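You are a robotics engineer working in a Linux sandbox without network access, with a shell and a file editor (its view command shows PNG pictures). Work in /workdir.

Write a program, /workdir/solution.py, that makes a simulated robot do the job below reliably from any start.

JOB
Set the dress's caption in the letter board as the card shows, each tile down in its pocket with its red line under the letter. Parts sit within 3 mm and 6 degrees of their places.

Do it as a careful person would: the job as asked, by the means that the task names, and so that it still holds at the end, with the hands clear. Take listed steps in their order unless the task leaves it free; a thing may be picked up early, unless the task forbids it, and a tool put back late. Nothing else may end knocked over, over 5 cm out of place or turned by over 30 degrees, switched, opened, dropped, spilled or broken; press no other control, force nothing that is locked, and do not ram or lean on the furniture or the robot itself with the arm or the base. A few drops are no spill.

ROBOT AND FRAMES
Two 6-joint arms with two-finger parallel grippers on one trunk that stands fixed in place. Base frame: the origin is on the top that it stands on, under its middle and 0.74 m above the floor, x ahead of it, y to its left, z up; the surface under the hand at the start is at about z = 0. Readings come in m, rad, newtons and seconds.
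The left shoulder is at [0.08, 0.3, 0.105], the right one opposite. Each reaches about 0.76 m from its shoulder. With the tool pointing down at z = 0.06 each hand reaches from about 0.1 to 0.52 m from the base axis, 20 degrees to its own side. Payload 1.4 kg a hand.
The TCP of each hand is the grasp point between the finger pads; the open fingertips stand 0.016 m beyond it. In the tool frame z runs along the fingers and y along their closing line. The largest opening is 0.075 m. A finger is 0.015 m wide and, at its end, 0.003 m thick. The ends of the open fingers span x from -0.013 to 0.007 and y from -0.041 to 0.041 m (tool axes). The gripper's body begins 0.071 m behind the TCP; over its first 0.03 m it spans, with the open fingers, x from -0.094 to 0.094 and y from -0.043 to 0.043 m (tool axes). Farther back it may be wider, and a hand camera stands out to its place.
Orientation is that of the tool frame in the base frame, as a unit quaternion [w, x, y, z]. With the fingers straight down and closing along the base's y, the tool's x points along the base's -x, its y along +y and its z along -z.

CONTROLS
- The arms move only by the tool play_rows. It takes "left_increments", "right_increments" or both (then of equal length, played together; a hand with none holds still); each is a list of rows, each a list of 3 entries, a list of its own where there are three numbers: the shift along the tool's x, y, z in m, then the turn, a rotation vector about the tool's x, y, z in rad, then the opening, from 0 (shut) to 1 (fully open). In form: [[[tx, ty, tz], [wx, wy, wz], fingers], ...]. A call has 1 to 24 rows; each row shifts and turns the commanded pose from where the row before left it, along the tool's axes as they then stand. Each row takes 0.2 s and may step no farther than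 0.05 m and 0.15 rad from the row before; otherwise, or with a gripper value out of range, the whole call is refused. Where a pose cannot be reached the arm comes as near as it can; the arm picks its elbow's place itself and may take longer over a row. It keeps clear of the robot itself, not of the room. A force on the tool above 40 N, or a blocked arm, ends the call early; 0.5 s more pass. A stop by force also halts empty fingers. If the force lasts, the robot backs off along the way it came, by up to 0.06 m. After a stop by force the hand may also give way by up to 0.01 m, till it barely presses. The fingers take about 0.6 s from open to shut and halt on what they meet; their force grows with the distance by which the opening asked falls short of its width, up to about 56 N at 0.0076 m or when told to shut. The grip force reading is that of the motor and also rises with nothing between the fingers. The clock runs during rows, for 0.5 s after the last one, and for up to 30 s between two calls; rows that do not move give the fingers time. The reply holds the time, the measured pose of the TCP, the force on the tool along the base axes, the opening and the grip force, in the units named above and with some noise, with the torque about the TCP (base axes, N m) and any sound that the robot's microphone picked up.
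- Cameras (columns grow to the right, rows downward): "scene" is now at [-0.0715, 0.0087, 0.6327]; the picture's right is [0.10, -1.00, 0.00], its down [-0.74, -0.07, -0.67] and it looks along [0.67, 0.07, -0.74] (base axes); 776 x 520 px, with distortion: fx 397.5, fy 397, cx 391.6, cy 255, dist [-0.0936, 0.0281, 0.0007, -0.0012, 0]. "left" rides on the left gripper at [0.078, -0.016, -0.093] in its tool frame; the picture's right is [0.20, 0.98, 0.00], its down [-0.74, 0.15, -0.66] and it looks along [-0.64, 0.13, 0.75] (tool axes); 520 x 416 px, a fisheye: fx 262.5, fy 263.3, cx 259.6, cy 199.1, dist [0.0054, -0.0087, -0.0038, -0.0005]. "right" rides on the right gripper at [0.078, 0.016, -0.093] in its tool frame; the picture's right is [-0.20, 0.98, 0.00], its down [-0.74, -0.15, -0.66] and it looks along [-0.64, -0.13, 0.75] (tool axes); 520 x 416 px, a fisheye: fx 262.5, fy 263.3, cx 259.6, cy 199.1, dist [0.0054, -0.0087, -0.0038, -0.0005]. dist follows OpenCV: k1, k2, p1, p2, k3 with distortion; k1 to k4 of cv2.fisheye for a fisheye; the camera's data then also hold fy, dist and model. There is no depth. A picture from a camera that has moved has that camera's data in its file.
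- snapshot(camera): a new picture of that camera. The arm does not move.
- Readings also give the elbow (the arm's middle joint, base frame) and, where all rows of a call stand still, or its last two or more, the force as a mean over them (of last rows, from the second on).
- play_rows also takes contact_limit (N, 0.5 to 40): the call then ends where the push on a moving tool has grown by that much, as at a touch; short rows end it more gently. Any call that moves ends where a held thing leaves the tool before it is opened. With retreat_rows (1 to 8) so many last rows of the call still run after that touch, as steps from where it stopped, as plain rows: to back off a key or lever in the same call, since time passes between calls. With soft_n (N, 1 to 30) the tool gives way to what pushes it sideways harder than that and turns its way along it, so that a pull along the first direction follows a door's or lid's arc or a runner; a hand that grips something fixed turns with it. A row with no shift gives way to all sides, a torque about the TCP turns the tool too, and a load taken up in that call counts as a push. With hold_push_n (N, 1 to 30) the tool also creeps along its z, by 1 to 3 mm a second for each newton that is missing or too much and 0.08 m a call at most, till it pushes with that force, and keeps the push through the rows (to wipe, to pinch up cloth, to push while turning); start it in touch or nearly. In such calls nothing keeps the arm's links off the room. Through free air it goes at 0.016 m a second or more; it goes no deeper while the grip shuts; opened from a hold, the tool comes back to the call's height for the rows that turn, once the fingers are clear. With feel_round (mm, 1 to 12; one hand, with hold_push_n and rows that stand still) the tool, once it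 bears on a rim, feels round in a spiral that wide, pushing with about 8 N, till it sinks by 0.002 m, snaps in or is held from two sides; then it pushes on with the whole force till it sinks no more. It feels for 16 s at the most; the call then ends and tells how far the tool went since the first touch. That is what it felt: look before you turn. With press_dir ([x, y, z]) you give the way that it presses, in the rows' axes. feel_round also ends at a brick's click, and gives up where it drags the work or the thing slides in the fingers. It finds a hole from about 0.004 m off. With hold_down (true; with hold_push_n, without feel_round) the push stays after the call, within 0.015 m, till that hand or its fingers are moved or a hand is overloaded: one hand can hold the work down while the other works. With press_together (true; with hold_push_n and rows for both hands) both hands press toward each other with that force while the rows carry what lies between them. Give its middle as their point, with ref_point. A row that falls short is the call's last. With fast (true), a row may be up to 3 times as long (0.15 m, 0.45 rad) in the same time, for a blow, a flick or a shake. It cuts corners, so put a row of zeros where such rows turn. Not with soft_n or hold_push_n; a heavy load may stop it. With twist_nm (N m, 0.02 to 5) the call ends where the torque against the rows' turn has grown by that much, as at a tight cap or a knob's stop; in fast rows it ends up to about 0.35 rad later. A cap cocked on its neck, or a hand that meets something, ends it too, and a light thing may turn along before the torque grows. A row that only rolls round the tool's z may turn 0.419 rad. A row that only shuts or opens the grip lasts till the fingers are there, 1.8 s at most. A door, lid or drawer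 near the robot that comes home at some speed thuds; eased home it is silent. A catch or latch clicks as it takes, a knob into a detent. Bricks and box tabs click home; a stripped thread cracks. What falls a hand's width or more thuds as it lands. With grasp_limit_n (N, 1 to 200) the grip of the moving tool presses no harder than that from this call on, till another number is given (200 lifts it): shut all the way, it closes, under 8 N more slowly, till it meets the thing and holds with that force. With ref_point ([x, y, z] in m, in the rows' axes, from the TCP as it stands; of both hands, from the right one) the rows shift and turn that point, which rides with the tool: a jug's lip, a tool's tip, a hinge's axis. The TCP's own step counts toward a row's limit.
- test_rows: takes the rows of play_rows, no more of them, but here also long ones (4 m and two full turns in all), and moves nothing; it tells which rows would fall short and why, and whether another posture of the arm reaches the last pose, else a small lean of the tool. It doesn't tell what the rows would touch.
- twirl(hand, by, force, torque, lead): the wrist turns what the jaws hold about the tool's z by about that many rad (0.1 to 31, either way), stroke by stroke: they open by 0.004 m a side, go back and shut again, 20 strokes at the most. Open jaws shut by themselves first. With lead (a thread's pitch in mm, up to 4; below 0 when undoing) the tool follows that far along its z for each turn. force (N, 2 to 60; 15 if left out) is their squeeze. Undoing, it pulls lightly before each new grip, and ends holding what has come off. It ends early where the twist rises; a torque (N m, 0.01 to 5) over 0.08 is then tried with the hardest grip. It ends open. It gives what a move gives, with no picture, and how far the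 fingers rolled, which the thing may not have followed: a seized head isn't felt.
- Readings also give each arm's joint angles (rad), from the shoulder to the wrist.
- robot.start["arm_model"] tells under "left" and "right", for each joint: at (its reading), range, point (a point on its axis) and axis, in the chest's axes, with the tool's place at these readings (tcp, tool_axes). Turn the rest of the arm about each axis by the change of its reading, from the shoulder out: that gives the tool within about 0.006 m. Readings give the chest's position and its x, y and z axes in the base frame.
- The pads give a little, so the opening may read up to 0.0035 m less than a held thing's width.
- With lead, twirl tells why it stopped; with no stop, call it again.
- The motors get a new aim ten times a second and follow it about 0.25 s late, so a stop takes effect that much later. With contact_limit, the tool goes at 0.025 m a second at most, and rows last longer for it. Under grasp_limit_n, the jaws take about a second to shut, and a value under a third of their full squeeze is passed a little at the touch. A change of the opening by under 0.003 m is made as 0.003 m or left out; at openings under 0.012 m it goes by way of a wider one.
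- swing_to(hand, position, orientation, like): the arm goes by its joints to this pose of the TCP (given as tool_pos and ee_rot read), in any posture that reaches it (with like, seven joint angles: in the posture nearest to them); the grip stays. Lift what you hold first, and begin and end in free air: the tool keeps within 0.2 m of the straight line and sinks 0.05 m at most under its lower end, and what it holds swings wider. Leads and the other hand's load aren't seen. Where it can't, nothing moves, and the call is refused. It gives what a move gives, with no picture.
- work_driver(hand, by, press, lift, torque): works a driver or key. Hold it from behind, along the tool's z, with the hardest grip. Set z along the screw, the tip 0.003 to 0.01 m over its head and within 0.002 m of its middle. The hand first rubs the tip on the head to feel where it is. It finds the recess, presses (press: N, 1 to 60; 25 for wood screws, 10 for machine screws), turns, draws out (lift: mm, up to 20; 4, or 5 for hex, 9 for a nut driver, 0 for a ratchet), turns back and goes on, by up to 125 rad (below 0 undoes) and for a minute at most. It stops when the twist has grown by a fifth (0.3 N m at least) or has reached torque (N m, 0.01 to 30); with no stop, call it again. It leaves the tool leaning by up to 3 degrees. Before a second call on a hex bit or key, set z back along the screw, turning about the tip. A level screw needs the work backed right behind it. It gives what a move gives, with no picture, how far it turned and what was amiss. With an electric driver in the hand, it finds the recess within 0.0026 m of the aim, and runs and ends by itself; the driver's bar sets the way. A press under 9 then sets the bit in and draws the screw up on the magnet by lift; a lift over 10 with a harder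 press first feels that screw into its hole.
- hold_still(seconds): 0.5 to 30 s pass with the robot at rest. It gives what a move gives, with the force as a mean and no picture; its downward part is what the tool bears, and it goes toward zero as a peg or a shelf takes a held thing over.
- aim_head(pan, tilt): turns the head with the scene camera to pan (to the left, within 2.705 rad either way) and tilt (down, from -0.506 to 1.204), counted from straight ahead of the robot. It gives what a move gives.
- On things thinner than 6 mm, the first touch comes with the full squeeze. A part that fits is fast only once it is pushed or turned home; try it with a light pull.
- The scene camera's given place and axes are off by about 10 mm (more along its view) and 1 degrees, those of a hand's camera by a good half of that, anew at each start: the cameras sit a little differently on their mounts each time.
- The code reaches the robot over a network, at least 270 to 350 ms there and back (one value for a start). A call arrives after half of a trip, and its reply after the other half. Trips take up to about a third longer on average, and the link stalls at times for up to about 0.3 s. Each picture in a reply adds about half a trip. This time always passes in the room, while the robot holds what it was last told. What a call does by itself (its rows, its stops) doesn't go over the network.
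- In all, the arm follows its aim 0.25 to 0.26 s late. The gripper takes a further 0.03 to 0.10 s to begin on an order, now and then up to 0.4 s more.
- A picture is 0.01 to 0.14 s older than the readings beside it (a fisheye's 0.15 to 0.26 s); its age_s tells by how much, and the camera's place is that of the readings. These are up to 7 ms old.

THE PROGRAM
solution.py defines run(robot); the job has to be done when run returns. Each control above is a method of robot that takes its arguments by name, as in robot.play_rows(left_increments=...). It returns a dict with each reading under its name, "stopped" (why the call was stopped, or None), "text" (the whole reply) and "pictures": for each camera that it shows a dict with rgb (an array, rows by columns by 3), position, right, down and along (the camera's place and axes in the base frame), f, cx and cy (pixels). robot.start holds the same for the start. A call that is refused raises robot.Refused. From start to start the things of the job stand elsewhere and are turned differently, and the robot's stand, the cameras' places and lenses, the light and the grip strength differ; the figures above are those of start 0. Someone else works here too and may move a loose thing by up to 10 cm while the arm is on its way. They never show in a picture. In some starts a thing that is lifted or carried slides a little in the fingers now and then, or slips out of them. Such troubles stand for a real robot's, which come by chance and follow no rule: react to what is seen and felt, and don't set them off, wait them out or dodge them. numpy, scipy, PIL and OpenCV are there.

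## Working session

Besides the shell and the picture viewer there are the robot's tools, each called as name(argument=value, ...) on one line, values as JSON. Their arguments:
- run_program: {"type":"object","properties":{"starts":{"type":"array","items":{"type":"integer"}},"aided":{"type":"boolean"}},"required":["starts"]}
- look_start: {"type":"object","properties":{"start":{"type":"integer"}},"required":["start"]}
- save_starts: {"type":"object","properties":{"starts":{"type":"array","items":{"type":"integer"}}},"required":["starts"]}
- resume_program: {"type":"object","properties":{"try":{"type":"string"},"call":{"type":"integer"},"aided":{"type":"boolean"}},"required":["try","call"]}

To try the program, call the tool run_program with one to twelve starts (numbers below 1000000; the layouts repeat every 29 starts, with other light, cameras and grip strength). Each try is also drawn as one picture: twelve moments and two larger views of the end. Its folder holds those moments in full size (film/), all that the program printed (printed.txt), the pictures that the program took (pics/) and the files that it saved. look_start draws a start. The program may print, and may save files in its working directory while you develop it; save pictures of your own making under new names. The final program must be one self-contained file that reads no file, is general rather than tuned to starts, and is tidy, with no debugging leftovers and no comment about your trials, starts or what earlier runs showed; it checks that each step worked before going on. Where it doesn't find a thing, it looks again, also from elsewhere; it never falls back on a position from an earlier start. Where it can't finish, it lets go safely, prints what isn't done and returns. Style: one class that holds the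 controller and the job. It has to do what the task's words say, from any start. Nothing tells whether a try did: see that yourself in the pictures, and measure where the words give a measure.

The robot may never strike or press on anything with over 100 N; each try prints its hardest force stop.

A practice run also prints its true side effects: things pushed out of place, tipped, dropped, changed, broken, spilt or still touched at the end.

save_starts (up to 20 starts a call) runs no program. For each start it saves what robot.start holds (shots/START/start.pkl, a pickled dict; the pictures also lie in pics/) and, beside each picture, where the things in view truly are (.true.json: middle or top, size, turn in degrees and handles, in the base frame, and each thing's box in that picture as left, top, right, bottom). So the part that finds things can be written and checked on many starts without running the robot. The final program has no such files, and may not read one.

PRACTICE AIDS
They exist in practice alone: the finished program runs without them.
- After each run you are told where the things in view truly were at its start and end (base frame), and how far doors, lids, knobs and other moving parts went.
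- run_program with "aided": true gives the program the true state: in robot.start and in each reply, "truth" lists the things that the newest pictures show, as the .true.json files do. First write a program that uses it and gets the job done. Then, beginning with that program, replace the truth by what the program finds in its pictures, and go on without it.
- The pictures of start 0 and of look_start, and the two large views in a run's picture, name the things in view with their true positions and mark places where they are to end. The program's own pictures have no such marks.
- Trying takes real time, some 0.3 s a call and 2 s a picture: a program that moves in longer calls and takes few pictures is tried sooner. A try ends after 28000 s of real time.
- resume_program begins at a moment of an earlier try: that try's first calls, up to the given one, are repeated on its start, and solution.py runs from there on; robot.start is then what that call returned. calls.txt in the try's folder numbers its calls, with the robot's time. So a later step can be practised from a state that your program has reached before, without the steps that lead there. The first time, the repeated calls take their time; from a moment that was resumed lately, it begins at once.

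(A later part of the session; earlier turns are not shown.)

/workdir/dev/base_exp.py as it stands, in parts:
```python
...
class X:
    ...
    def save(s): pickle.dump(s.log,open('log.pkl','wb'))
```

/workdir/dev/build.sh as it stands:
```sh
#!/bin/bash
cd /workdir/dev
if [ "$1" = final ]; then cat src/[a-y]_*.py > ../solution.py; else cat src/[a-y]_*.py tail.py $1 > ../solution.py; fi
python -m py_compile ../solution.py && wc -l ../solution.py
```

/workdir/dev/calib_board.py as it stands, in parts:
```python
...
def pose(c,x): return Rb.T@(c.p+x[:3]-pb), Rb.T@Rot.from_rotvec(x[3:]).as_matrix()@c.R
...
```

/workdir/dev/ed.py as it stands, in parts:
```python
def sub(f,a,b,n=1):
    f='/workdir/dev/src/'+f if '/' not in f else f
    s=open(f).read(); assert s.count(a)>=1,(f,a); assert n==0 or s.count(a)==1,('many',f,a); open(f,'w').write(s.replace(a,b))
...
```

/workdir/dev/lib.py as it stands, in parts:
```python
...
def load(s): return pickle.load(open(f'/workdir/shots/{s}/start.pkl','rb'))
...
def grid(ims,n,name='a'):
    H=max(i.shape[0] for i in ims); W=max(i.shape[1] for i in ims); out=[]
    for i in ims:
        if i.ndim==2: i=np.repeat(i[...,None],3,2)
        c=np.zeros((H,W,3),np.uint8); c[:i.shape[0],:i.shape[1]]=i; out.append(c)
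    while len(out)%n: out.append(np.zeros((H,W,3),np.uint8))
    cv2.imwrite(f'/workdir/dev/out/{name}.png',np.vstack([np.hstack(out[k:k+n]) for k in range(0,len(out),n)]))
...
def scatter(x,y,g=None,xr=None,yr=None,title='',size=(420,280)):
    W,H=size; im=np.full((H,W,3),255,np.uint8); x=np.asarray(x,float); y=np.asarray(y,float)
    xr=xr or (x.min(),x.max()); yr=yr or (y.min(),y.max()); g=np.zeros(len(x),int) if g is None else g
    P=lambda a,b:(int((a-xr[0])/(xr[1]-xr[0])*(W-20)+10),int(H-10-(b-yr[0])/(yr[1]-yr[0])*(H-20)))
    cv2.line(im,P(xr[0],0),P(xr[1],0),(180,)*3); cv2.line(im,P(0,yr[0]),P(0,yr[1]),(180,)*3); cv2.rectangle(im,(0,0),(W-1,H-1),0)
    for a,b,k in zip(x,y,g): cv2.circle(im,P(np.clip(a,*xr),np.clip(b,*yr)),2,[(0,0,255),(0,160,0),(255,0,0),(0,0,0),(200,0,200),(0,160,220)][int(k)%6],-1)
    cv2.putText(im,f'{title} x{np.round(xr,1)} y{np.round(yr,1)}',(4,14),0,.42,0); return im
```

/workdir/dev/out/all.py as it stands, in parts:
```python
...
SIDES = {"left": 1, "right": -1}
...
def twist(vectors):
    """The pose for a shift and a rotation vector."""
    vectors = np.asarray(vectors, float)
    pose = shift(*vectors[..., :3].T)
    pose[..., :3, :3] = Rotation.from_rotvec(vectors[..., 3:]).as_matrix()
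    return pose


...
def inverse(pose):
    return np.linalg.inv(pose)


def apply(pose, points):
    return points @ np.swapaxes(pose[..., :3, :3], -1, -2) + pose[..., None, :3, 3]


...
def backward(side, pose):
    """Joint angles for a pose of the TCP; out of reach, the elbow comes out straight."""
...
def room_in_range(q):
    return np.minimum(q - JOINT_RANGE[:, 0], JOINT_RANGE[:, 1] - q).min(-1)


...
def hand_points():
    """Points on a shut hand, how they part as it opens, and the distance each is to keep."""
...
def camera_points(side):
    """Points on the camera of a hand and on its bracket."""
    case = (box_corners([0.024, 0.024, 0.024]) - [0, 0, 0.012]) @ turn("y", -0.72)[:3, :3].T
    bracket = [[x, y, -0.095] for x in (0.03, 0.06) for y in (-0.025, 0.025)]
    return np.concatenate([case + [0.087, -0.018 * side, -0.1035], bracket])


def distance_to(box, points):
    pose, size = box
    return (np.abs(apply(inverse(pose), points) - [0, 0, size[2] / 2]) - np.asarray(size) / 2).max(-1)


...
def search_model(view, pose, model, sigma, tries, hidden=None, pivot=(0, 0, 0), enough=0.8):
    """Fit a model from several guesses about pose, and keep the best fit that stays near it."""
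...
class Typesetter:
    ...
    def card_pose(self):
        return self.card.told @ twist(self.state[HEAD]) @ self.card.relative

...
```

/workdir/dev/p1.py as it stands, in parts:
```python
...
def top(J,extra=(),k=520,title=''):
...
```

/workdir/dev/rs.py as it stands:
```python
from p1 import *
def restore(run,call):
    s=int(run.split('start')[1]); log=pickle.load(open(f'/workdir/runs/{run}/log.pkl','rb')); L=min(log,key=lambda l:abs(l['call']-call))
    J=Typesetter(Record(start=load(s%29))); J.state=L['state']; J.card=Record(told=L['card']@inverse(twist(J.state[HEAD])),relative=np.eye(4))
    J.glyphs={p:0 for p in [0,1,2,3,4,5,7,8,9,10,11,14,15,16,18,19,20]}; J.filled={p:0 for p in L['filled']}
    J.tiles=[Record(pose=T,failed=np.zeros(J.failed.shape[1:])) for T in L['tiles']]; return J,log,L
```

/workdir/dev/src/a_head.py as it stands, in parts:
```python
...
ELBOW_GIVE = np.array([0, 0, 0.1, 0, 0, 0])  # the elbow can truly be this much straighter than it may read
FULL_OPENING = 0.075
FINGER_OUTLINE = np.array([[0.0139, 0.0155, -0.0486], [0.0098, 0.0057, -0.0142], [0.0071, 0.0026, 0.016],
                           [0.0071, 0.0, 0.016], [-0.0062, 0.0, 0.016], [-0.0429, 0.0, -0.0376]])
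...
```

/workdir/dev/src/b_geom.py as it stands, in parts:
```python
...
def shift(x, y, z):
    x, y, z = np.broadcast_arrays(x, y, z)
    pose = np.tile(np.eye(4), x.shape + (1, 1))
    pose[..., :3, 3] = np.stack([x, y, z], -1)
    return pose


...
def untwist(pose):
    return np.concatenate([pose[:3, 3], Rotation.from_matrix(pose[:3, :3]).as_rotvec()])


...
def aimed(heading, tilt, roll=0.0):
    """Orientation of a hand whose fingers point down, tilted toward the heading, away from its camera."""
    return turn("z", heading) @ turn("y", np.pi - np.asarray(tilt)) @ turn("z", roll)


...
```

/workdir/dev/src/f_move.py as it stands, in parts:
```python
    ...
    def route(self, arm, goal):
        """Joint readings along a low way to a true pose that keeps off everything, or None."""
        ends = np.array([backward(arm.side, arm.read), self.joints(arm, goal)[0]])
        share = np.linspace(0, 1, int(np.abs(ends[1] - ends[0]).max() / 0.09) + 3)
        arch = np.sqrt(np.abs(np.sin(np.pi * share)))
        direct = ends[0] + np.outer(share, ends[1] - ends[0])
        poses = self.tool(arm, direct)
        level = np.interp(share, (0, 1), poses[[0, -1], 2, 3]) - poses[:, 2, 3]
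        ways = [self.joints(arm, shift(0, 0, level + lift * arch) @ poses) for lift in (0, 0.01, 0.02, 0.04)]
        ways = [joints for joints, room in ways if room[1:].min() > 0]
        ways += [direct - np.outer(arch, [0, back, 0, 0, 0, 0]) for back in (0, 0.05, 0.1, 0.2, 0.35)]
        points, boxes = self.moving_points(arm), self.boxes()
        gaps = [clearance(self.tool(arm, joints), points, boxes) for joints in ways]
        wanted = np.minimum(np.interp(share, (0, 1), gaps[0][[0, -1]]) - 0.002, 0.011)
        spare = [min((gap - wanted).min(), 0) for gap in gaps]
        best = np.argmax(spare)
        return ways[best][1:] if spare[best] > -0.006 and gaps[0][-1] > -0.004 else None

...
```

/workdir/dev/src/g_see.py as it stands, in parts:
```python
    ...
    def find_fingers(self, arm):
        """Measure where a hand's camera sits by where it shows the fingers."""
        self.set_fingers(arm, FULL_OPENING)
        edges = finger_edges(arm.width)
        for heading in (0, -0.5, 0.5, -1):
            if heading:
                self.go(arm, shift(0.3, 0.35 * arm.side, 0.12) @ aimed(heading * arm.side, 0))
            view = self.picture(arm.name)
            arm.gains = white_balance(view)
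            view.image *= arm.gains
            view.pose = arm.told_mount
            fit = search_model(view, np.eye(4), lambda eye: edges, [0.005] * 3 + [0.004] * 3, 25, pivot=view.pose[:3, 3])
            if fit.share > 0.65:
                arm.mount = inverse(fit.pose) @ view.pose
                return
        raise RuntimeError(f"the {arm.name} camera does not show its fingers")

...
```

View /workdir/runs/024_start54/film.png

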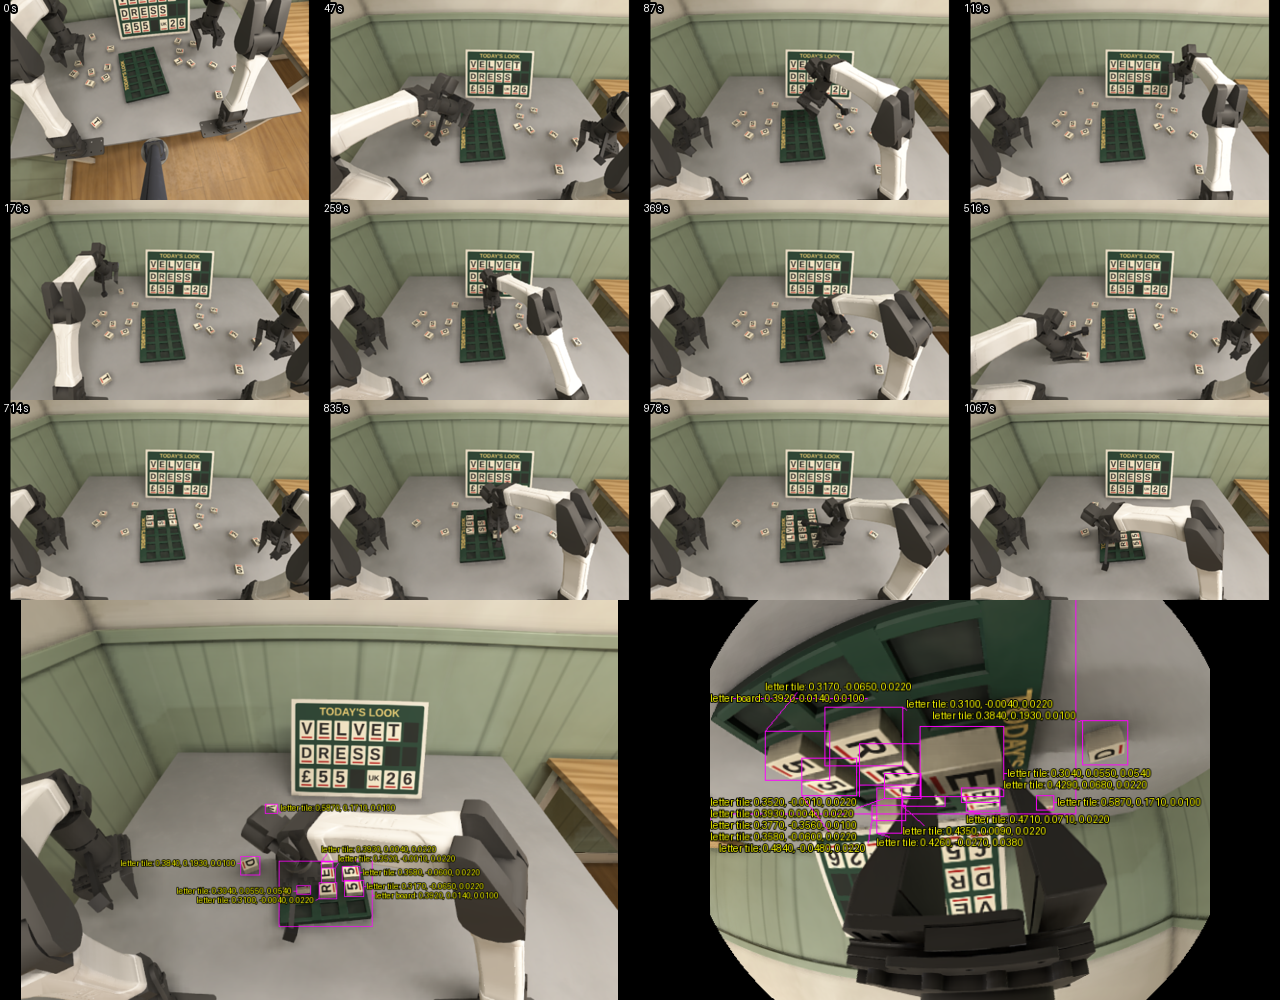

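resume_program(try="023_start54", call=551)

```text
start 54: the program ran to its end; ended at 1072 s after 4 calls; force stops 0; side effects: cb tile01 is still touched; picture: runs/025_start54/film.png
truly, at the start (base frame, m): letter board middle [0.393, 0.014, 0.01], turned 6.0 degrees; letter tile middle [0.507, 0.343, 0.01], turned -3.0 degrees; letter tile middle [0.582, -0.213, 0.01], turned 55.0 degrees; letter tile middle [0.429, -0.182, 0.01], turned 21.0 degrees; letter tile middle [0.587, 0.171, 0.01], turned 176.0 degrees; letter tile middle [0.498, -0.207, 0.01], turned -17.0 degrees; letter tile middle [0.157, 0.227, 0.01], turned -139.0 degrees; letter tile middle [0.384, 0.193, 0.01], turned -153.0 degrees; letter tile middle [0.44, 0.36, 0.01], turned 56.0 degrees; letter tile middle [0.45, 0.185, 0.01], turned 84.0 degrees; letter tile middle [0.431, 0.267, 0.01], turned -80.0 degrees; letter tile middle [0.202, -0.322, 0.01], turned 82.0 degrees; letter tile middle [0.377, -0.356, 0.01], turned 134.0 degrees; letter tile middle [0.335, -0.461, 0.01], turned 100.0 degrees; letter tile middle [0.547, -0.298, 0.01], turned -18.0 degrees; letter tile middle [0.364, 0.269, 0.01], turned 154.0 degrees
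truly, at the end (base frame, m): letter board middle [0.393, 0.014, 0.01], turned 6.0 degrees; letter tile middle [0.307, 0.057, 0.051], turned 6.0 degrees; letter tile middle [0.587, 0.171, 0.01], turned 176.0 degrees; letter tile middle [0.352, -0.001, 0.022], turned 5.0 degrees; letter tile middle [0.471, 0.071, 0.022], turned 6.0 degrees; letter tile middle [0.384, 0.193, 0.01], turned -153.0 degrees; letter tile middle [0.31, -0.004, 0.022], turned 6.0 degrees; letter tile middle [0.429, 0.068, 0.022], turned 6.0 degrees; letter tile middle [0.435, 0.008, 0.022], turned 6.0 degrees; letter tile middle [0.393, 0.004, 0.022], turned 6.0 degrees; letter tile middle [0.377, -0.356, 0.01], turned 134.0 degrees; letter tile middle [0.317, -0.065, 0.022], turned 6.0 degrees; letter tile middle [0.358, -0.06, 0.022], turned 6.0 degrees; letter tile middle [0.442, -0.052, 0.022], turned 5.0 degrees; letter tile middle [0.483, -0.047, 0.022], turned 6.0 degrees
[0.58, -0.2182, 0.0659]
[0.3115, 0.041, 0.0622] 1071.0 None
```

```bash
cd /workdir/dev; ./build.sh >/dev/null; cat > r9.py <<'E'
from lib import *
X=[]
for f in sorted(glob.glob('/workdir/runs/023_*/moves.pkl')):
    MV=pickle.load(open(f,'rb'))
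    for M,N in zip(MV,MV[1:]):
        if len(M['rows'])==24 or len(M['rows'])<4 or M['text']: continue
        side=SIDES[M['arm']]; P=[M['cmd']]
        for r in M['rows'][::-1][:3]: P.append(P[-1]@inverse(twist(np.r_[r[0],r[1]])))
        Q=backward(side,np.array(P)); v=(Q[0]-Q[2])/.4
        q=np.array(M['q']); read=np.array([-side*q[0],q[1],q[3],q[4],side*(q[5]-np.pi/2),-side*q[6]])
        X.append(np.r_[v,Q[0]-read,Q[0]])
X=np.array(X); print(len(X)); ims=[]
for j in range(6):
    v,e=X[:,j],X[:,6+j]; m=(abs(v)>.04)&(abs(e)<.05); c=np.linalg.lstsq(np.column_stack([np.sign(v),v,v*0+1])[m],e[m],rcond=None)[0]; print(j,m.sum(),c.round(4),np.percentile(abs(v[m]),(50,90)).round(2))
    ims.append(scatter(v,np.degrees(e),None,(-.7,.7),(-1.5,1.5),f'joint {j}'))
grid(ims,3)
E
python3 r9.py
```

```text
2470
0 728 [0.0012 0.0046 0.0001] [0.18 0.38]
1 888 [0.0036 0.0014 0.0001] [0.15 0.33]
2 1236 [ 0.0025  0.0026 -0.001 ] [0.17 0.35]
3 1102 [0.0016 0.0023 0.0005] [0.16 0.23]
4 548 [0.0026 0.0049 0.0001] [0.1  0.22]
5 740 [0.0023 0.0025 0.0001] [0.29 0.42]
```

View /workdir/dev/out/a.png

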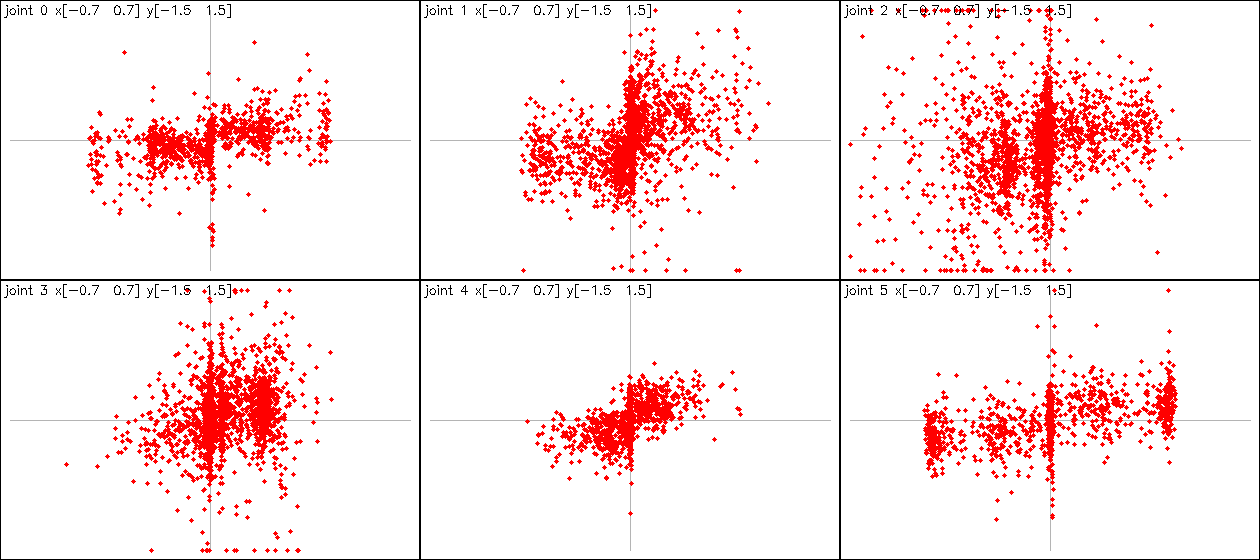

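```bash
cd /workdir/dev; cat > x3.py <<'E'
import pickle,sys,numpy as np
MV=pickle.load(open('/workdir/runs/023_start54/moves.pkl','rb')); M=[M for M in MV if M['call']==552][0]
open('/workdir/solution.py','w').write(f'''
import numpy as np, cv2
from scipy.spatial.transform import Rotation as R
rows={M['rows']!r}
END=np.array({M['cmd'].tolist()!r})
def tw(r):
    T=np.eye(4); T[:3,3]=r[0]; T[:3,:3]=R.from_rotvec(r[1]).as_matrix(); return T
P=[END]
for r in rows[::-1]: P.append(P[-1]@np.linalg.inv(tw(r)))
P=P[::-1]; cur=[P[0]]
def up(T,z): T=T.copy(); T[2,3]+=z; return T
def play(robot,poses,n=1):
    out=[]
    for T in poses:
        for k in range(n,0,-1):
            D=np.linalg.inv(cur[0])@T; r=[(D[:3,3]/k).tolist(),(R.from_matrix(D[:3,:3]).as_rotvec()/k).tolist(),0.0]; out.append(r); cur[0]=cur[0]@tw(r)
    for i in range(0,len(out),24): rep=robot.play_rows(right_increments=out[i:i+24])
    return rep
def shot(robot): return cv2.GaussianBlur(robot.snapshot(camera='scene')['pictures']['scene']['rgb'].astype(np.float32).mean(-1),(0,0),1)[290:400,340:440]
def run(robot):
    a=shot(robot)
    for n,dz in {sys.argv[1]}:
        play(robot,[up(P[0],dz)],3); play(robot,[up(T,dz) for T in P[1:13]],n); play(robot,[up(P[12],.035)],3); play(robot,[up(T,.035*min(1,k/4)) for k,T in list(enumerate(P[:12]))[::-1]])
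        b=shot(robot); d=int((abs(b-a)>35).sum()); a=b; print(n,dz,d)
        if d>15: break
''')
E
python3 x3.py "[(2,0),(1,.012),(2,-.004),(1,.008),(2,-.008),(1,.004),(2,-.012),(1,0)]"
```

```text
(no output)
```

resume_program(try="023_start54", call=551)

```text
start 54: the program ran to its end; ended at 1109 s after 41 calls; force stops 0; side effects: cb tile01 is still touched; picture: runs/026_start54/film.png
truly, at the start (base frame, m): letter board middle [0.393, 0.014, 0.01], turned 6.0 degrees; letter tile middle [0.507, 0.343, 0.01], turned -3.0 degrees; letter tile middle [0.582, -0.213, 0.01], turned 55.0 degrees; letter tile middle [0.429, -0.182, 0.01], turned 21.0 degrees; letter tile middle [0.587, 0.171, 0.01], turned 176.0 degrees; letter tile middle [0.498, -0.207, 0.01], turned -17.0 degrees; letter tile middle [0.157, 0.227, 0.01], turned -139.0 degrees; letter tile middle [0.384, 0.193, 0.01], turned -153.0 degrees; letter tile middle [0.44, 0.36, 0.01], turned 56.0 degrees; letter tile middle [0.45, 0.185, 0.01], turned 84.0 degrees; letter tile middle [0.431, 0.267, 0.01], turned -80.0 degrees; letter tile middle [0.202, -0.322, 0.01], turned 82.0 degrees; letter tile middle [0.377, -0.356, 0.01], turned 134.0 degrees; letter tile middle [0.335, -0.461, 0.01], turned 100.0 degrees; letter tile middle [0.547, -0.298, 0.01], turned -18.0 degrees; letter tile middle [0.364, 0.269, 0.01], turned 154.0 degrees
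truly, at the end (base frame, m): letter board middle [0.393, 0.014, 0.01], turned 6.0 degrees; letter tile middle [0.388, 0.064, 0.022], turned 6.0 degrees; letter tile middle [0.498, -0.091, 0.099], turned 39.0 degrees; letter tile middle [0.345, 0.058, 0.022], turned 6.0 degrees; letter tile middle [0.587, 0.171, 0.01], turned 176.0 degrees; letter tile middle [0.352, -0.001, 0.022], turned 5.0 degrees; letter tile middle [0.471, 0.071, 0.022], turned 6.0 degrees; letter tile middle [0.384, 0.193, 0.01], turned -153.0 degrees; letter tile middle [0.31, -0.004, 0.022], turned 6.0 degrees; letter tile middle [0.429, 0.068, 0.022], turned 6.0 degrees; letter tile middle [0.435, 0.008, 0.022], turned 6.0 degrees; letter tile middle [0.393, 0.004, 0.022], turned 6.0 degrees; letter tile middle [0.317, -0.065, 0.022], turned 6.0 degrees; letter tile middle [0.358, -0.06, 0.022], turned 6.0 degrees; letter tile middle [0.442, -0.052, 0.022], turned 5.0 degrees; letter tile middle [0.483, -0.047, 0.022], turned 6.0 degrees
2 0 0
1 0.012 0
2 -0.004 0
1 0.008 0
2 -0.008 0
1 0.004 0
2 -0.012 0
1 0 0
```

```bash
cd /workdir/dev; tail -42 /workdir/runs/026_start54/calls.txt | tr '\n' ';'; python3 - <<'E'
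import re
s=open('/workdir/dev/x3.py').read()
s=s.replace("    for i in range(0,len(out),24): rep=robot.play_rows(right_increments=out[i:i+24])\n","    for i in range(0,len(out),24):\n        rep=robot.play_rows(right_increments=out[i:i+24])\n        if rep['stopped'] or 'short' in rep['text']: print(rep['text'][:300])\n    print('   miss',np.round(1e3*(np.array(rep['right_tool_pos'])-cur[0][:3,3]))) if len(out)>11 else 0\n")
open('/workdir/dev/x3.py','w').write(s)
E
python3 x3.py "[(2,0),(1,.012)]"
```

```text
551 1059.8 s snapshot;552 1060.3 s snapshot;553 1062.0 s play_rows;554 1067.6 s play_rows;555 1069.1 s play_rows;556 1071.5 s play_rows;557 1071.9 s snapshot;558 1073.3 s play_rows;559 1074.5 s play_rows;560 1075.6 s play_rows;561 1076.6 s play_rows;562 1077.0 s snapshot;563 1078.6 s play_rows;564 1079.9 s play_rows;565 1081.0 s play_rows;566 1082.0 s play_rows;567 1082.4 s snapshot;568 1083.9 s play_rows;569 1084.9 s play_rows;570 1086.0 s play_rows;571 1087.0 s play_rows;572 1087.3 s snapshot;573 1089.4 s play_rows;574 1090.6 s play_rows;575 1091.7 s play_rows;576 1092.7 s play_rows;577 1093.0 s snapshot;578 1094.7 s play_rows;579 1095.8 s play_rows;580 1096.8 s play_rows;581 1097.8 s play_rows;582 1098.2 s snapshot;583 1099.8 s play_rows;584 1101.3 s play_rows;585 1102.4 s play_rows;586 1103.5 s play_rows;587 1103.8 s snapshot;588 1105.4 s play_rows;589 1106.5 s play_rows;590 1107.6 s play_rows;591 1108.6 s play_rows;592 1109.0 s snapshot;
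```

resume_program(try="023_start54", call=551)

```text
start 54: the program ran to its end; ended at 1077 s after 11 calls; force stops 0; side effects: cb tile01 is still touched; picture: runs/027_start54/film.png
truly, at the start (base frame, m): letter board middle [0.393, 0.014, 0.01], turned 6.0 degrees; letter tile middle [0.507, 0.343, 0.01], turned -3.0 degrees; letter tile middle [0.582, -0.213, 0.01], turned 55.0 degrees; letter tile middle [0.429, -0.182, 0.01], turned 21.0 degrees; letter tile middle [0.587, 0.171, 0.01], turned 176.0 degrees; letter tile middle [0.498, -0.207, 0.01], turned -17.0 degrees; letter tile middle [0.157, 0.227, 0.01], turned -139.0 degrees; letter tile middle [0.384, 0.193, 0.01], turned -153.0 degrees; letter tile middle [0.44, 0.36, 0.01], turned 56.0 degrees; letter tile middle [0.45, 0.185, 0.01], turned 84.0 degrees; letter tile middle [0.431, 0.267, 0.01], turned -80.0 degrees; letter tile middle [0.202, -0.322, 0.01], turned 82.0 degrees; letter tile middle [0.377, -0.356, 0.01], turned 134.0 degrees; letter tile middle [0.335, -0.461, 0.01], turned 100.0 degrees; letter tile middle [0.547, -0.298, 0.01], turned -18.0 degrees; letter tile middle [0.364, 0.269, 0.01], turned 154.0 degrees
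truly, at the end (base frame, m): letter board middle [0.393, 0.014, 0.01], turned 6.0 degrees; letter tile middle [0.388, 0.064, 0.022], turned 6.0 degrees; letter tile middle [0.545, -0.131, 0.114], turned 44.0 degrees; letter tile middle [0.345, 0.058, 0.022], turned 6.0 degrees; letter tile middle [0.587, 0.171, 0.01], turned 176.0 degrees; letter tile middle [0.352, -0.001, 0.022], turned 5.0 degrees; letter tile middle [0.471, 0.071, 0.022], turned 6.0 degrees; letter tile middle [0.384, 0.193, 0.01], turned -153.0 degrees; letter tile middle [0.31, -0.004, 0.022], turned 6.0 degrees; letter tile middle [0.429, 0.068, 0.022], turned 6.0 degrees; letter tile middle [0.435, 0.008, 0.022], turned 6.0 degrees; letter tile middle [0.393, 0.004, 0.022], turned 6.0 degrees; letter tile middle [0.317, -0.065, 0.022], turned 6.0 degrees; letter tile middle [0.358, -0.06, 0.022], turned 6.0 degrees; letter tile middle [0.442, -0.052, 0.022], turned 5.0 degrees; letter tile middle [0.483, -0.047, 0.022], turned 6.0 degrees
   miss [ 0. -1. -2.]
t: 1071.5
left_tool_pos: [0.2212, 0.4014, 0.1214]
left_ee_rot: [0.017, -0.283, 0.959, -0.01]
left_ft_force: [-0.1, -0.5, -0.4]
left_ft_torque: [-0.04, 0.01, 0.01]
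left_gripper_width: 0.0444
left_gripper_force: 0.0
left_joint angles: [-0.585, -0.169, 0.0, 1.99, 1.293, 1.543, -0.009]
left_elbow: [0.04
   miss [-49.  75.  41.]
2 0 0
t: 1073.3
left_tool_pos: [0.2212, 0.4014, 0.1214]
left_ee_rot: [0.017, -0.283, 0.959, -0.01]
left_ft_force: [0.8, -0.3, -0.1]
left_ft_torque: [-0.03, 0.02, 0.0]
left_gripper_width: 0.0444
left_gripper_force: 0.1
left_joint angles: [-0.585, -0.169, 0.0, 1.99, 1.293, 1.543, -0.009]
left_elbow: [0.04, 
t: 1074.4
left_tool_pos: [0.2212, 0.4014, 0.1214]
left_ee_rot: [0.017, -0.283, 0.959, -0.01]
left_ft_force: [-0.3, 0.1, 0.2]
left_ft_torque: [-0.02, -0.02, 0.04]
left_gripper_width: 0.0444
left_gripper_force: 0.1
left_joint angles: [-0.585, -0.169, 0.0, 1.99, 1.293, 1.543, -0.009]
left_elbow: [0.04,
   miss [ 100. -114.   22.]
t: 1075.5
left_tool_pos: [0.2211, 0.4014, 0.1214]
left_ee_rot: [0.017, -0.283, 0.959, -0.01]
left_ft_force: [0.4, -0.3, 0.5]
left_ft_torque: [-0.03, 0.02, 0.03]
left_gripper_width: 0.0444
left_gripper_force: 0.0
left_joint angles: [-0.585, -0.169, 0.0, 1.99, 1.293, 1.543, -0.009]
left_elbow: [0.04, 
t: 1076.5
left_tool_pos: [0.2211, 0.4014, 0.1214]
left_ee_rot: [0.017, -0.283, 0.959, -0.01]
left_ft_force: [0.4, 0.6, -0.4]
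left_ft_torque: [0.02, -0.03, 0.04]
left_gripper_width: 0.0444
left_gripper_force: 0.0
left_joint angles: [-0.585, -0.169, 0.0, 1.99, 1.293, 1.543, -0.009]
left_elbow: [0.04, 
   miss [-46.  79.  52.]
1 0.012 0
```

```bash
cd /workdir/dev; sed -i "s/print(rep\['text'\]\[:300\])/print(rep['stopped'],rep['right_joint angles'],rep['right_ft_force'],[l[:160] for l in rep['text'].split(chr(10)) if 'short' in l])/" x3.py; python3 x3.py "[(2,0)]"; cat > q12.py <<'E'
from rs import *
J,log,L=restore('023_start54',551); print(J.card_pose()[:3].round(3)); cv2.imwrite('out/a.png',top(J))
E
python3 q12.py
```

```text
[[-0.007  0.5   -0.866  0.738]
 [-1.    -0.01   0.003 -0.099]
 [-0.007  0.866  0.5    0.133]]
```

resume_program(try="023_start54", call=551)

```text
start 54: the program ran to its end; ended at 1072 s after 6 calls; force stops 0; side effects: cb tile01 is still touched; picture: runs/028_start54/film.png
truly, at the start (base frame, m): letter board middle [0.393, 0.014, 0.01], turned 6.0 degrees; letter tile middle [0.507, 0.343, 0.01], turned -3.0 degrees; letter tile middle [0.582, -0.213, 0.01], turned 55.0 degrees; letter tile middle [0.429, -0.182, 0.01], turned 21.0 degrees; letter tile middle [0.587, 0.171, 0.01], turned 176.0 degrees; letter tile middle [0.498, -0.207, 0.01], turned -17.0 degrees; letter tile middle [0.157, 0.227, 0.01], turned -139.0 degrees; letter tile middle [0.384, 0.193, 0.01], turned -153.0 degrees; letter tile middle [0.44, 0.36, 0.01], turned 56.0 degrees; letter tile middle [0.45, 0.185, 0.01], turned 84.0 degrees; letter tile middle [0.431, 0.267, 0.01], turned -80.0 degrees; letter tile middle [0.202, -0.322, 0.01], turned 82.0 degrees; letter tile middle [0.377, -0.356, 0.01], turned 134.0 degrees; letter tile middle [0.335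, -0.461, 0.01], turned 100.0 degrees; letter tile middle [0.547, -0.298, 0.01], turned -18.0 degrees; letter tile middle [0.364, 0.269, 0.01], turned 154.0 degrees
truly, at the end (base frame, m): letter board middle [0.393, 0.014, 0.01], turned 6.0 degrees; letter tile middle [0.388, 0.064, 0.022], turned 6.0 degrees; letter tile middle [0.552, -0.132, 0.119], turned 44.0 degrees; letter tile middle [0.345, 0.058, 0.022], turned 6.0 degrees; letter tile middle [0.587, 0.171, 0.01], turned 176.0 degrees; letter tile middle [0.352, -0.001, 0.022], turned 5.0 degrees; letter tile middle [0.471, 0.071, 0.022], turned 6.0 degrees; letter tile middle [0.384, 0.193, 0.01], turned -153.0 degrees; letter tile middle [0.31, -0.004, 0.022], turned 6.0 degrees; letter tile middle [0.429, 0.068, 0.022], turned 6.0 degrees; letter tile middle [0.435, 0.008, 0.022], turned 6.0 degrees; letter tile middle [0.393, 0.004, 0.022], turned 6.0 degrees; letter tile middle [0.377, -0.356, 0.01], turned 134.0 degrees; letter tile middle [0.317, -0.065, 0.022], turned 6.0 degrees; letter tile middle [0.358, -0.06, 0.022], turned 6.0 degrees; letter tile middle [0.442, -0.052, 0.022], turned 5.0 degrees
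   miss [ 0. -1. -2.]
None [0.284, 1.058, 0.0, 0.279, 1.545, 1.363, -0.394] [-1.7, 0.2, 0.1] ['right hand out of reach, approached as far as the arm can: row 8 (row 8: joint 4 at its end (1 is at the shoulder); short by 0.003 m and 0.0 rad)']
   miss [-49.  75.  41.]
2 0 0
```

```bash
cd /workdir/dev; python3 - <<'E'
s=open('x3.py').read()
a=s.index("        play(robot,[up(P[0],dz)],3)"); b=s.index("        b=shot(robot)")
s=s[:a]+"        play(robot,[up(T,dz*min(1,k/5)) for k,T in enumerate(P[:13]) if k],n); play(robot,[up(P[12],.03)],3); play(robot,[up(T,.03*np.clip((k-2)/5,0,1)) for k,T in list(enumerate(P[:12]))[::-1]],2); play(robot,[P[0]],2)\n"+s[b:]
s=s.replace("if len(out)>11 else 0","if np.abs(np.array(rep['right_tool_pos'])-cur[0][:3,3]).max()>.006 else 0")
open('x3.py','w').write(s)
E
python3 x3.py "[(2,0),(1,.012),(2,-.004),(1,.008),(2,-.008),(1,.004),(2,-.012),(1,0)]"
```

```text
(no output)
```

resume_program(try="023_start54", call=551)

```text
start 54: the program ran to its end; ended at 1168 s after 41 calls; force stops 0; side effects: cb tile01 is still touched; picture: runs/029_start54/film.png
truly, at the start (base frame, m): letter board middle [0.393, 0.014, 0.01], turned 6.0 degrees; letter tile middle [0.507, 0.343, 0.01], turned -3.0 degrees; letter tile middle [0.582, -0.213, 0.01], turned 55.0 degrees; letter tile middle [0.429, -0.182, 0.01], turned 21.0 degrees; letter tile middle [0.587, 0.171, 0.01], turned 176.0 degrees; letter tile middle [0.498, -0.207, 0.01], turned -17.0 degrees; letter tile middle [0.157, 0.227, 0.01], turned -139.0 degrees; letter tile middle [0.384, 0.193, 0.01], turned -153.0 degrees; letter tile middle [0.44, 0.36, 0.01], turned 56.0 degrees; letter tile middle [0.45, 0.185, 0.01], turned 84.0 degrees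; letter tile middle [0.431, 0.267, 0.01], turned -80.0 degrees; letter tile middle [0.202, -0.322, 0.01], turned 82.0 degrees; letter tile middle [0.377, -0.356, 0.01], turned 134.0 degrees; letter tile middle [0.335, -0.461, 0.01], turned 100.0 degrees; letter tile middle [0.547, -0.298, 0.01], turned -18.0 degrees; letter tile middle [0.364, 0.269, 0.01], turned 154.0 degrees
truly, at the end (base frame, m): letter board middle [0.374, 0.046, 0.01], turned 8.0 degrees; letter tile middle [0.367, 0.096, 0.022], turned 9.0 degrees; letter tile middle [0.575, -0.213, 0.055], turned 54.0 degrees; letter tile middle [0.325, 0.088, 0.022], turned 8.0 degrees; letter tile middle [0.587, 0.171, 0.01], turned 176.0 degrees; letter tile middle [0.334, 0.03, 0.022], turned 8.0 degrees; letter tile middle [0.45, 0.107, 0.022], turned 8.0 degrees; letter tile middle [0.384, 0.193, 0.01], turned -153.0 degrees; letter tile middle [0.293, 0.024, 0.022], turned 9.0 degrees; letter tile middle [0.408, 0.101, 0.022], turned 8.0 degrees; letter tile middle [0.417, 0.042, 0.022], turned 8.0 degrees; letter tile middle [0.375, 0.036, 0.022], turned 8.0 degrees; letter tile middle [0.377, -0.356, 0.01], turned 134.0 degrees; letter tile middle [0.302, -0.036, 0.022], turned 8.0 degrees; letter tile middle [0.343, -0.029, 0.022], turned 8.0 degrees; letter tile middle [0.426, -0.019, 0.025], turned 9.0 degrees
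2 0 0
   miss [-2. -1. -6.]
1 0.012 0
2 -0.004 0
1 0.008 0
2 -0.008 0
   miss [-3. -2. -7.]
1 0.004 0
2 -0.012 0
   miss [ 10. -23.  -1.]
1 0 6909
```

```bash
cd /workdir/dev; python3 - <<'E'
from ed import *
sub('f_move.py','''        share = np.linspace(0, 1, int(np.abs(ends[1] - ends[0]).max() / 0.09) + 3)
''','''        share = np.linspace(0, 1, int(np.abs((ends[1] - ends[0]) / JOINT_STEP).max()) + 3)
''')
sub('a_head.py','''FULL_OPENING = 0.075
''','''JOINT_STEP = np.array([0.09, 0.018, 0.04, 0.09, 0.09, 0.09])  # per row; a quicker shoulder lets the hand dip
FULL_OPENING = 0.075
''')
sub('g_see.py','''            fit = search_model(view, np.eye(4), lambda eye: edges, [0.005] * 3 + [0.004] * 3, 25, pivot=view.pose[:3, 3])
''','''            sigma = [0.005] * 3 + [0.008] * 3
            fit = search_model(view, np.eye(4), lambda eye: edges, sigma, 25, None, view.pose[:3, 3], 0.9)
''')
E
cat > x4.py <<'E'
import pickle
def run(robot):
    r=robot.hold_still(seconds=0.5); C=shift(0.22,0.4,0.12)@aimed(.55,0)
    robot.swing_to(hand='left',position=[.26,.3,.12],orientation=[0,0,1,0]); C=shift(.26,.3,.12)@aimed(0,0); out=[]
    for az,h,t,z in product((-90,-65,-45,-20,0,30,60),(-100,-50,0,50,100),(-25,-10,10,25),(.027,.07)):
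        a=np.radians(az); R=aimed(a+np.radians(h),np.radians(t)); pos=lambda r,z:shift(.06+r*np.cos(a),.3+r*np.sin(a),z)@R
        P=[C,pos(.27,.12),pos(.27,z),pos(.06,z)]; rows=[untwist(inverse(A)@B) for A,B in zip(P,P[1:])]
        try: rep=robot.test_rows(left_increments=[[v[:3].tolist(),v[3:].tolist(),.77] for v in rows])
        except robot.Refused as e: out.append((az,h,t,z,str(e))); continue
        out.append((az,h,t,z,rep['text']))
    pickle.dump(out,open('self.pkl','wb')); print(out[90][-1][:500])
E
cat src/a_head.py src/b_geom.py x4.py > /workdir/solution.py
```

```text
(no output)
```

resume_program(try="023_start54", call=551)

```text
start 54: the program ran to its end; ended at 1160 s after 282 calls; force stops 0; side effects: cb tile01 is still touched; picture: runs/030_start54/film.png
truly, at the start (base frame, m): letter board middle [0.393, 0.014, 0.01], turned 6.0 degrees; letter tile middle [0.507, 0.343, 0.01], turned -3.0 degrees; letter tile middle [0.582, -0.213, 0.01], turned 55.0 degrees; letter tile middle [0.429, -0.182, 0.01], turned 21.0 degrees; letter tile middle [0.587, 0.171, 0.01], turned 176.0 degrees; letter tile middle [0.498, -0.207, 0.01], turned -17.0 degrees; letter tile middle [0.157, 0.227, 0.01], turned -139.0 degrees; letter tile middle [0.384, 0.193, 0.01], turned -153.0 degrees; letter tile middle [0.44, 0.36, 0.01], turned 56.0 degrees; letter tile middle [0.45, 0.185, 0.01], turned 84.0 degrees; letter tile middle [0.431, 0.267, 0.01], turned -80.0 degrees; letter tile middle [0.202, -0.322, 0.01], turned 82.0 degrees; letter tile middle [0.377, -0.356, 0.01], turned 134.0 degrees; letter tile middle [0.335, -0.461, 0.01], turned 100.0 degrees; letter tile middle [0.547, -0.298, 0.01], turned -18.0 degrees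; letter tile middle [0.364, 0.269, 0.01], turned 154.0 degrees
truly, at the end (base frame, m): letter board middle [0.393, 0.014, 0.01], turned 6.0 degrees; letter tile middle [0.388, 0.064, 0.022], turned 6.0 degrees; letter tile middle [0.575, -0.216, 0.052], turned 54.0 degrees; letter tile middle [0.345, 0.058, 0.022], turned 6.0 degrees; letter tile middle [0.587, 0.171, 0.01], turned 176.0 degrees; letter tile middle [0.352, -0.001, 0.022], turned 5.0 degrees; letter tile middle [0.471, 0.071, 0.022], turned 6.0 degrees; letter tile middle [0.384, 0.193, 0.01], turned -153.0 degrees; letter tile middle [0.31, -0.004, 0.022], turned 6.0 degrees; letter tile middle [0.429, 0.068, 0.022], turned 6.0 degrees; letter tile middle [0.435, 0.008, 0.022], turned 6.0 degrees; letter tile middle [0.393, 0.004, 0.022], turned 6.0 degrees; letter tile middle [0.377, -0.356, 0.01], turned 134.0 degrees; letter tile middle [0.317, -0.065, 0.022], turned 6.0 degrees; letter tile middle [0.358, -0.06, 0.022], turned 6.0 degrees; letter tile middle [0.442, -0.052, 0.022], turned 5.0 degrees
left hand would fall short: row 3 (row 3: the arm would meet the robot's body; short by 0.054 m and 0.0 rad; no clear posture reaches the last pose from here)
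```

```bash
cd /workdir/dev; ./build.sh > /dev/null; cat > r10.py <<'E'
from lib import *
import re
D=pickle.load(open('/workdir/runs/030_start54/self.pkl','rb')); R=[]; kinds={}
for az,h,t,z,txt in D:
    m=re.search(r'row 3: ([^;]*); short by ([\d.]+) m and ([\d.]+)',txt); k=(re.search(r'short: ([^(]*)',txt).group(1) if 'short:' in txt else txt[:30], m and m.group(1)[:30]); kinds[k]=kinds.get(k,0)+1
    if m and 'body' in m.group(1) and k[0].strip()=='row 3': R.append((az,h,t,z,.06+float(m.group(2)),float(m.group(3))))
print(kinds); R=np.array(R); np.save('out/self.npy',R)
hand,part=hand_points(); pts=np.concatenate([hand+.058*part,camera_points(1)])
for az in (-90,-45,0,60):
  for z in (.027,.07):
    print(az,z,' | '.join(f'h{h}:'+' '.join('%3d'%(1e3*x[0,4]) if len(x:=R[(R[:,0]==az)&(R[:,1]==h)&(R[:,2]==t)&(R[:,3]==z)]) else '  .' for t in (-25,-10,10,25)) for h in (-100,-50,0,50,100)))
E
python3 r10.py
```

```text
{('row 1, 2, 3 ', None): 25, ('row 2, 3 ', None): 15, ('row 3 ', "the arm would meet the robot's"): 207, ('row 1, 3 ', None): 33}
-90 0.027 h-100:  .   .   .   . | h-50:  .   .   .   . | h0:  .   .   .   . | h50:  .   .   .   . | h100:  .   .   .   .
-90 0.07 h-100:  .   .   .   . | h-50:  .   .   . 131 | h0:  .   .   .   . | h50:  . 140   .   . | h100:142   .   .   .
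-45 0.027 h-100:152 147 129 118 | h-50:  . 113 113 124 | h0:  . 141 184 205 | h50:  .  91 113 123 | h100:113 118 121 125
-45 0.07 h-100:109 109 110 107 | h-50:  .  99 109 120 | h0:  . 113 163 199 | h50:  .  95 107 118 | h100:110 111 110 106
0 0.027 h-100:109 113 120 118 | h-50:  . 113 114 122 | h0:  . 141 185 205 | h50:  .  92 113 125 | h100:112 117 120 115
0 0.07 h-100:107 107 108 106 | h-50:  .  95 110 121 | h0:  . 114 165 203 | h50:  .  95 109 118 | h100:108 108 107 105
60 0.027 h-100:124 131 135 138 | h-50:  . 113 113 122 | h0:  . 143 185 205 | h50:  . 129 133 138 | h100:152 151 143 135
60 0.07 h-100:122 121 119 118 | h-50:  .  97 110 122 | h0:  . 112 162 200 | h50:  . 118 118 118 | h100:113 113 118 117
```

```bash
cd /workdir/dev; cat > r11.py <<'E'
from lib import *
from scipy.optimize import least_squares
R=np.load('out/self.npy'); hand,part=hand_points(); pts=np.concatenate([hand+.058*part,camera_points(1)])
a=np.radians(R[:,0]); P=shift(.06+R[:,4]*np.cos(a),.3+R[:,4]*np.sin(a),R[:,3])@aimed(a+np.radians(R[:,1]),np.radians(R[:,2]))
q=backward(1,P); W=apply(P,pts); m=.025*np.linalg.norm(pts,axis=1)
old=[(shift(0.06,0.3,0),s) for s in ([0.085,0.085,0.16],[0.1,0.24,0.025])]
g=np.min([distance_to(b,W) for b in old],0)-m; G=g.min(1); k=g.argmin(1)
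print('in range',(room_in_range(q)>0).sum(),len(R)); print(np.percentile(G*1e3,(0,10,50,90,100)).round())
for i in np.argsort(-G)[:14].tolist()+np.argsort(G)[:4].tolist():
    r=np.hypot(W[i,:,0]-.06,W[i,:,1]-.3); j=r.argmin()
    print(R[i,:5].round(3),'gap %.0f'%(G[i]*1e3),'pt',(pts[k[i]]*1e3).round(),'at',((W[i,k[i]]-[.06,.3,0])*1e3).round(),'q',np.degrees(q[i]).round())
E
python3 r11.py
```

```text
in range 207 207
[-13.  -6.   3.  12.  27.]
[-90.    50.   -10.     0.07   0.14] gap 27 pt [-6. 32. 16.] at [  23. -117.   53.] q [-73. -13. 131.  70.  -5. -33.]
[-90.    100.    -25.      0.07    0.142] gap 27 pt [-6. 32. 16.] at [  -7. -111.   53.] q [-49. -17. 140.  71. -21. -56.]
[ -65.    -100.     -25.       0.027    0.207] gap 27 pt [ 11. -42. -20.] at [  78. -147.   50.] q [-95.  -1. 137.  52.  23.  68.]
[ 0.     0.    25.     0.027  0.205] gap 20 pt [ 104.  -30. -105.] at [ 67. -30.  78.] q [  0. -26. 148.  33.   0.  -0.]
[ -65.    -100.      10.       0.07     0.128] gap 20 pt [ 13. -48. -45.] at [ 62. -64. 112.] q [-71. -33. 139.  75. -10.  94.]
[-65.   -50.    10.     0.07   0.13] gap 19 pt [  70.  -30. -102.] at [ 64. -26. 159.] q [-70. -32. 139.  66.  -7.  45.]
[ 0.     0.    25.     0.07   0.203] gap 18 pt [ 104.  -30. -105.] at [ 65. -30. 121.] q [  0. -29. 140.  45.   0.  -0.]
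[ 0.     0.    10.     0.027  0.185] gap 18 pt [ 104.  -30. -105.] at [ 64. -30. 112.] q [  0. -15. 140.  46.   0.  -0.]
[ -65.    -100.     -25.       0.07     0.121] gap 18 pt [ 15. -53. -60.] at [ 26. -62. 131.] q [-112.  -20.  142.   73.   20.   50.]
[ -65.    -100.     -10.       0.07     0.124] gap 16 pt [ 15. -53. -60.] at [ 43. -61. 132.] q [-98. -30. 142.  73.   9.  67.]
[-65.      0.     25.      0.027   0.204] gap 16 pt [ 104.   -6. -105.] at [ 22. -62.  78.] q [-65. -26. 148.  33.   0.  -0.]
[ -65.    -100.      25.       0.07     0.126] gap 15 pt [-13. -53. -60.] at [ 53. -60. 130.] q [-52. -28. 138.  80. -23. 115.]
[-65.      0.     10.      0.027   0.184] gap 14 pt [ 104.   -6. -105.] at [ 21. -60. 112.] q [-65. -16. 140.  46.  -0.  -0.]
[-65.   100.   -10.     0.07   0.13] gap 14 pt [-27.  48. -45.] at [ 56. -58. 110.] q [-34. -29. 141.  72.  -9. -69.]
[-65.    -50.    -10.      0.027   0.136] gap -13 pt [  7. -32.  16.] at [  33. -101.   12.] q [-82. -10. 139.  59.   5.  33.]
[-65.    100.    -10.      0.027   0.14 ] gap -13 pt [ 7. 32. 16.] at [  33. -106.   12.] q [-36. -24. 148.  59.  -9. -71.]
[  60.    -100.     -10.       0.027    0.131] gap -13 pt [  7. -32.  16.] at [38. 95. 12.] q [ 29. -26. 149.  60.   9.  69.]
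[-65.    100.    -25.      0.027   0.136] gap -13 pt [ 1. 32. 16.] at [  33. -101.   13.] q [-22. -13. 148.  59. -21. -55.]
```

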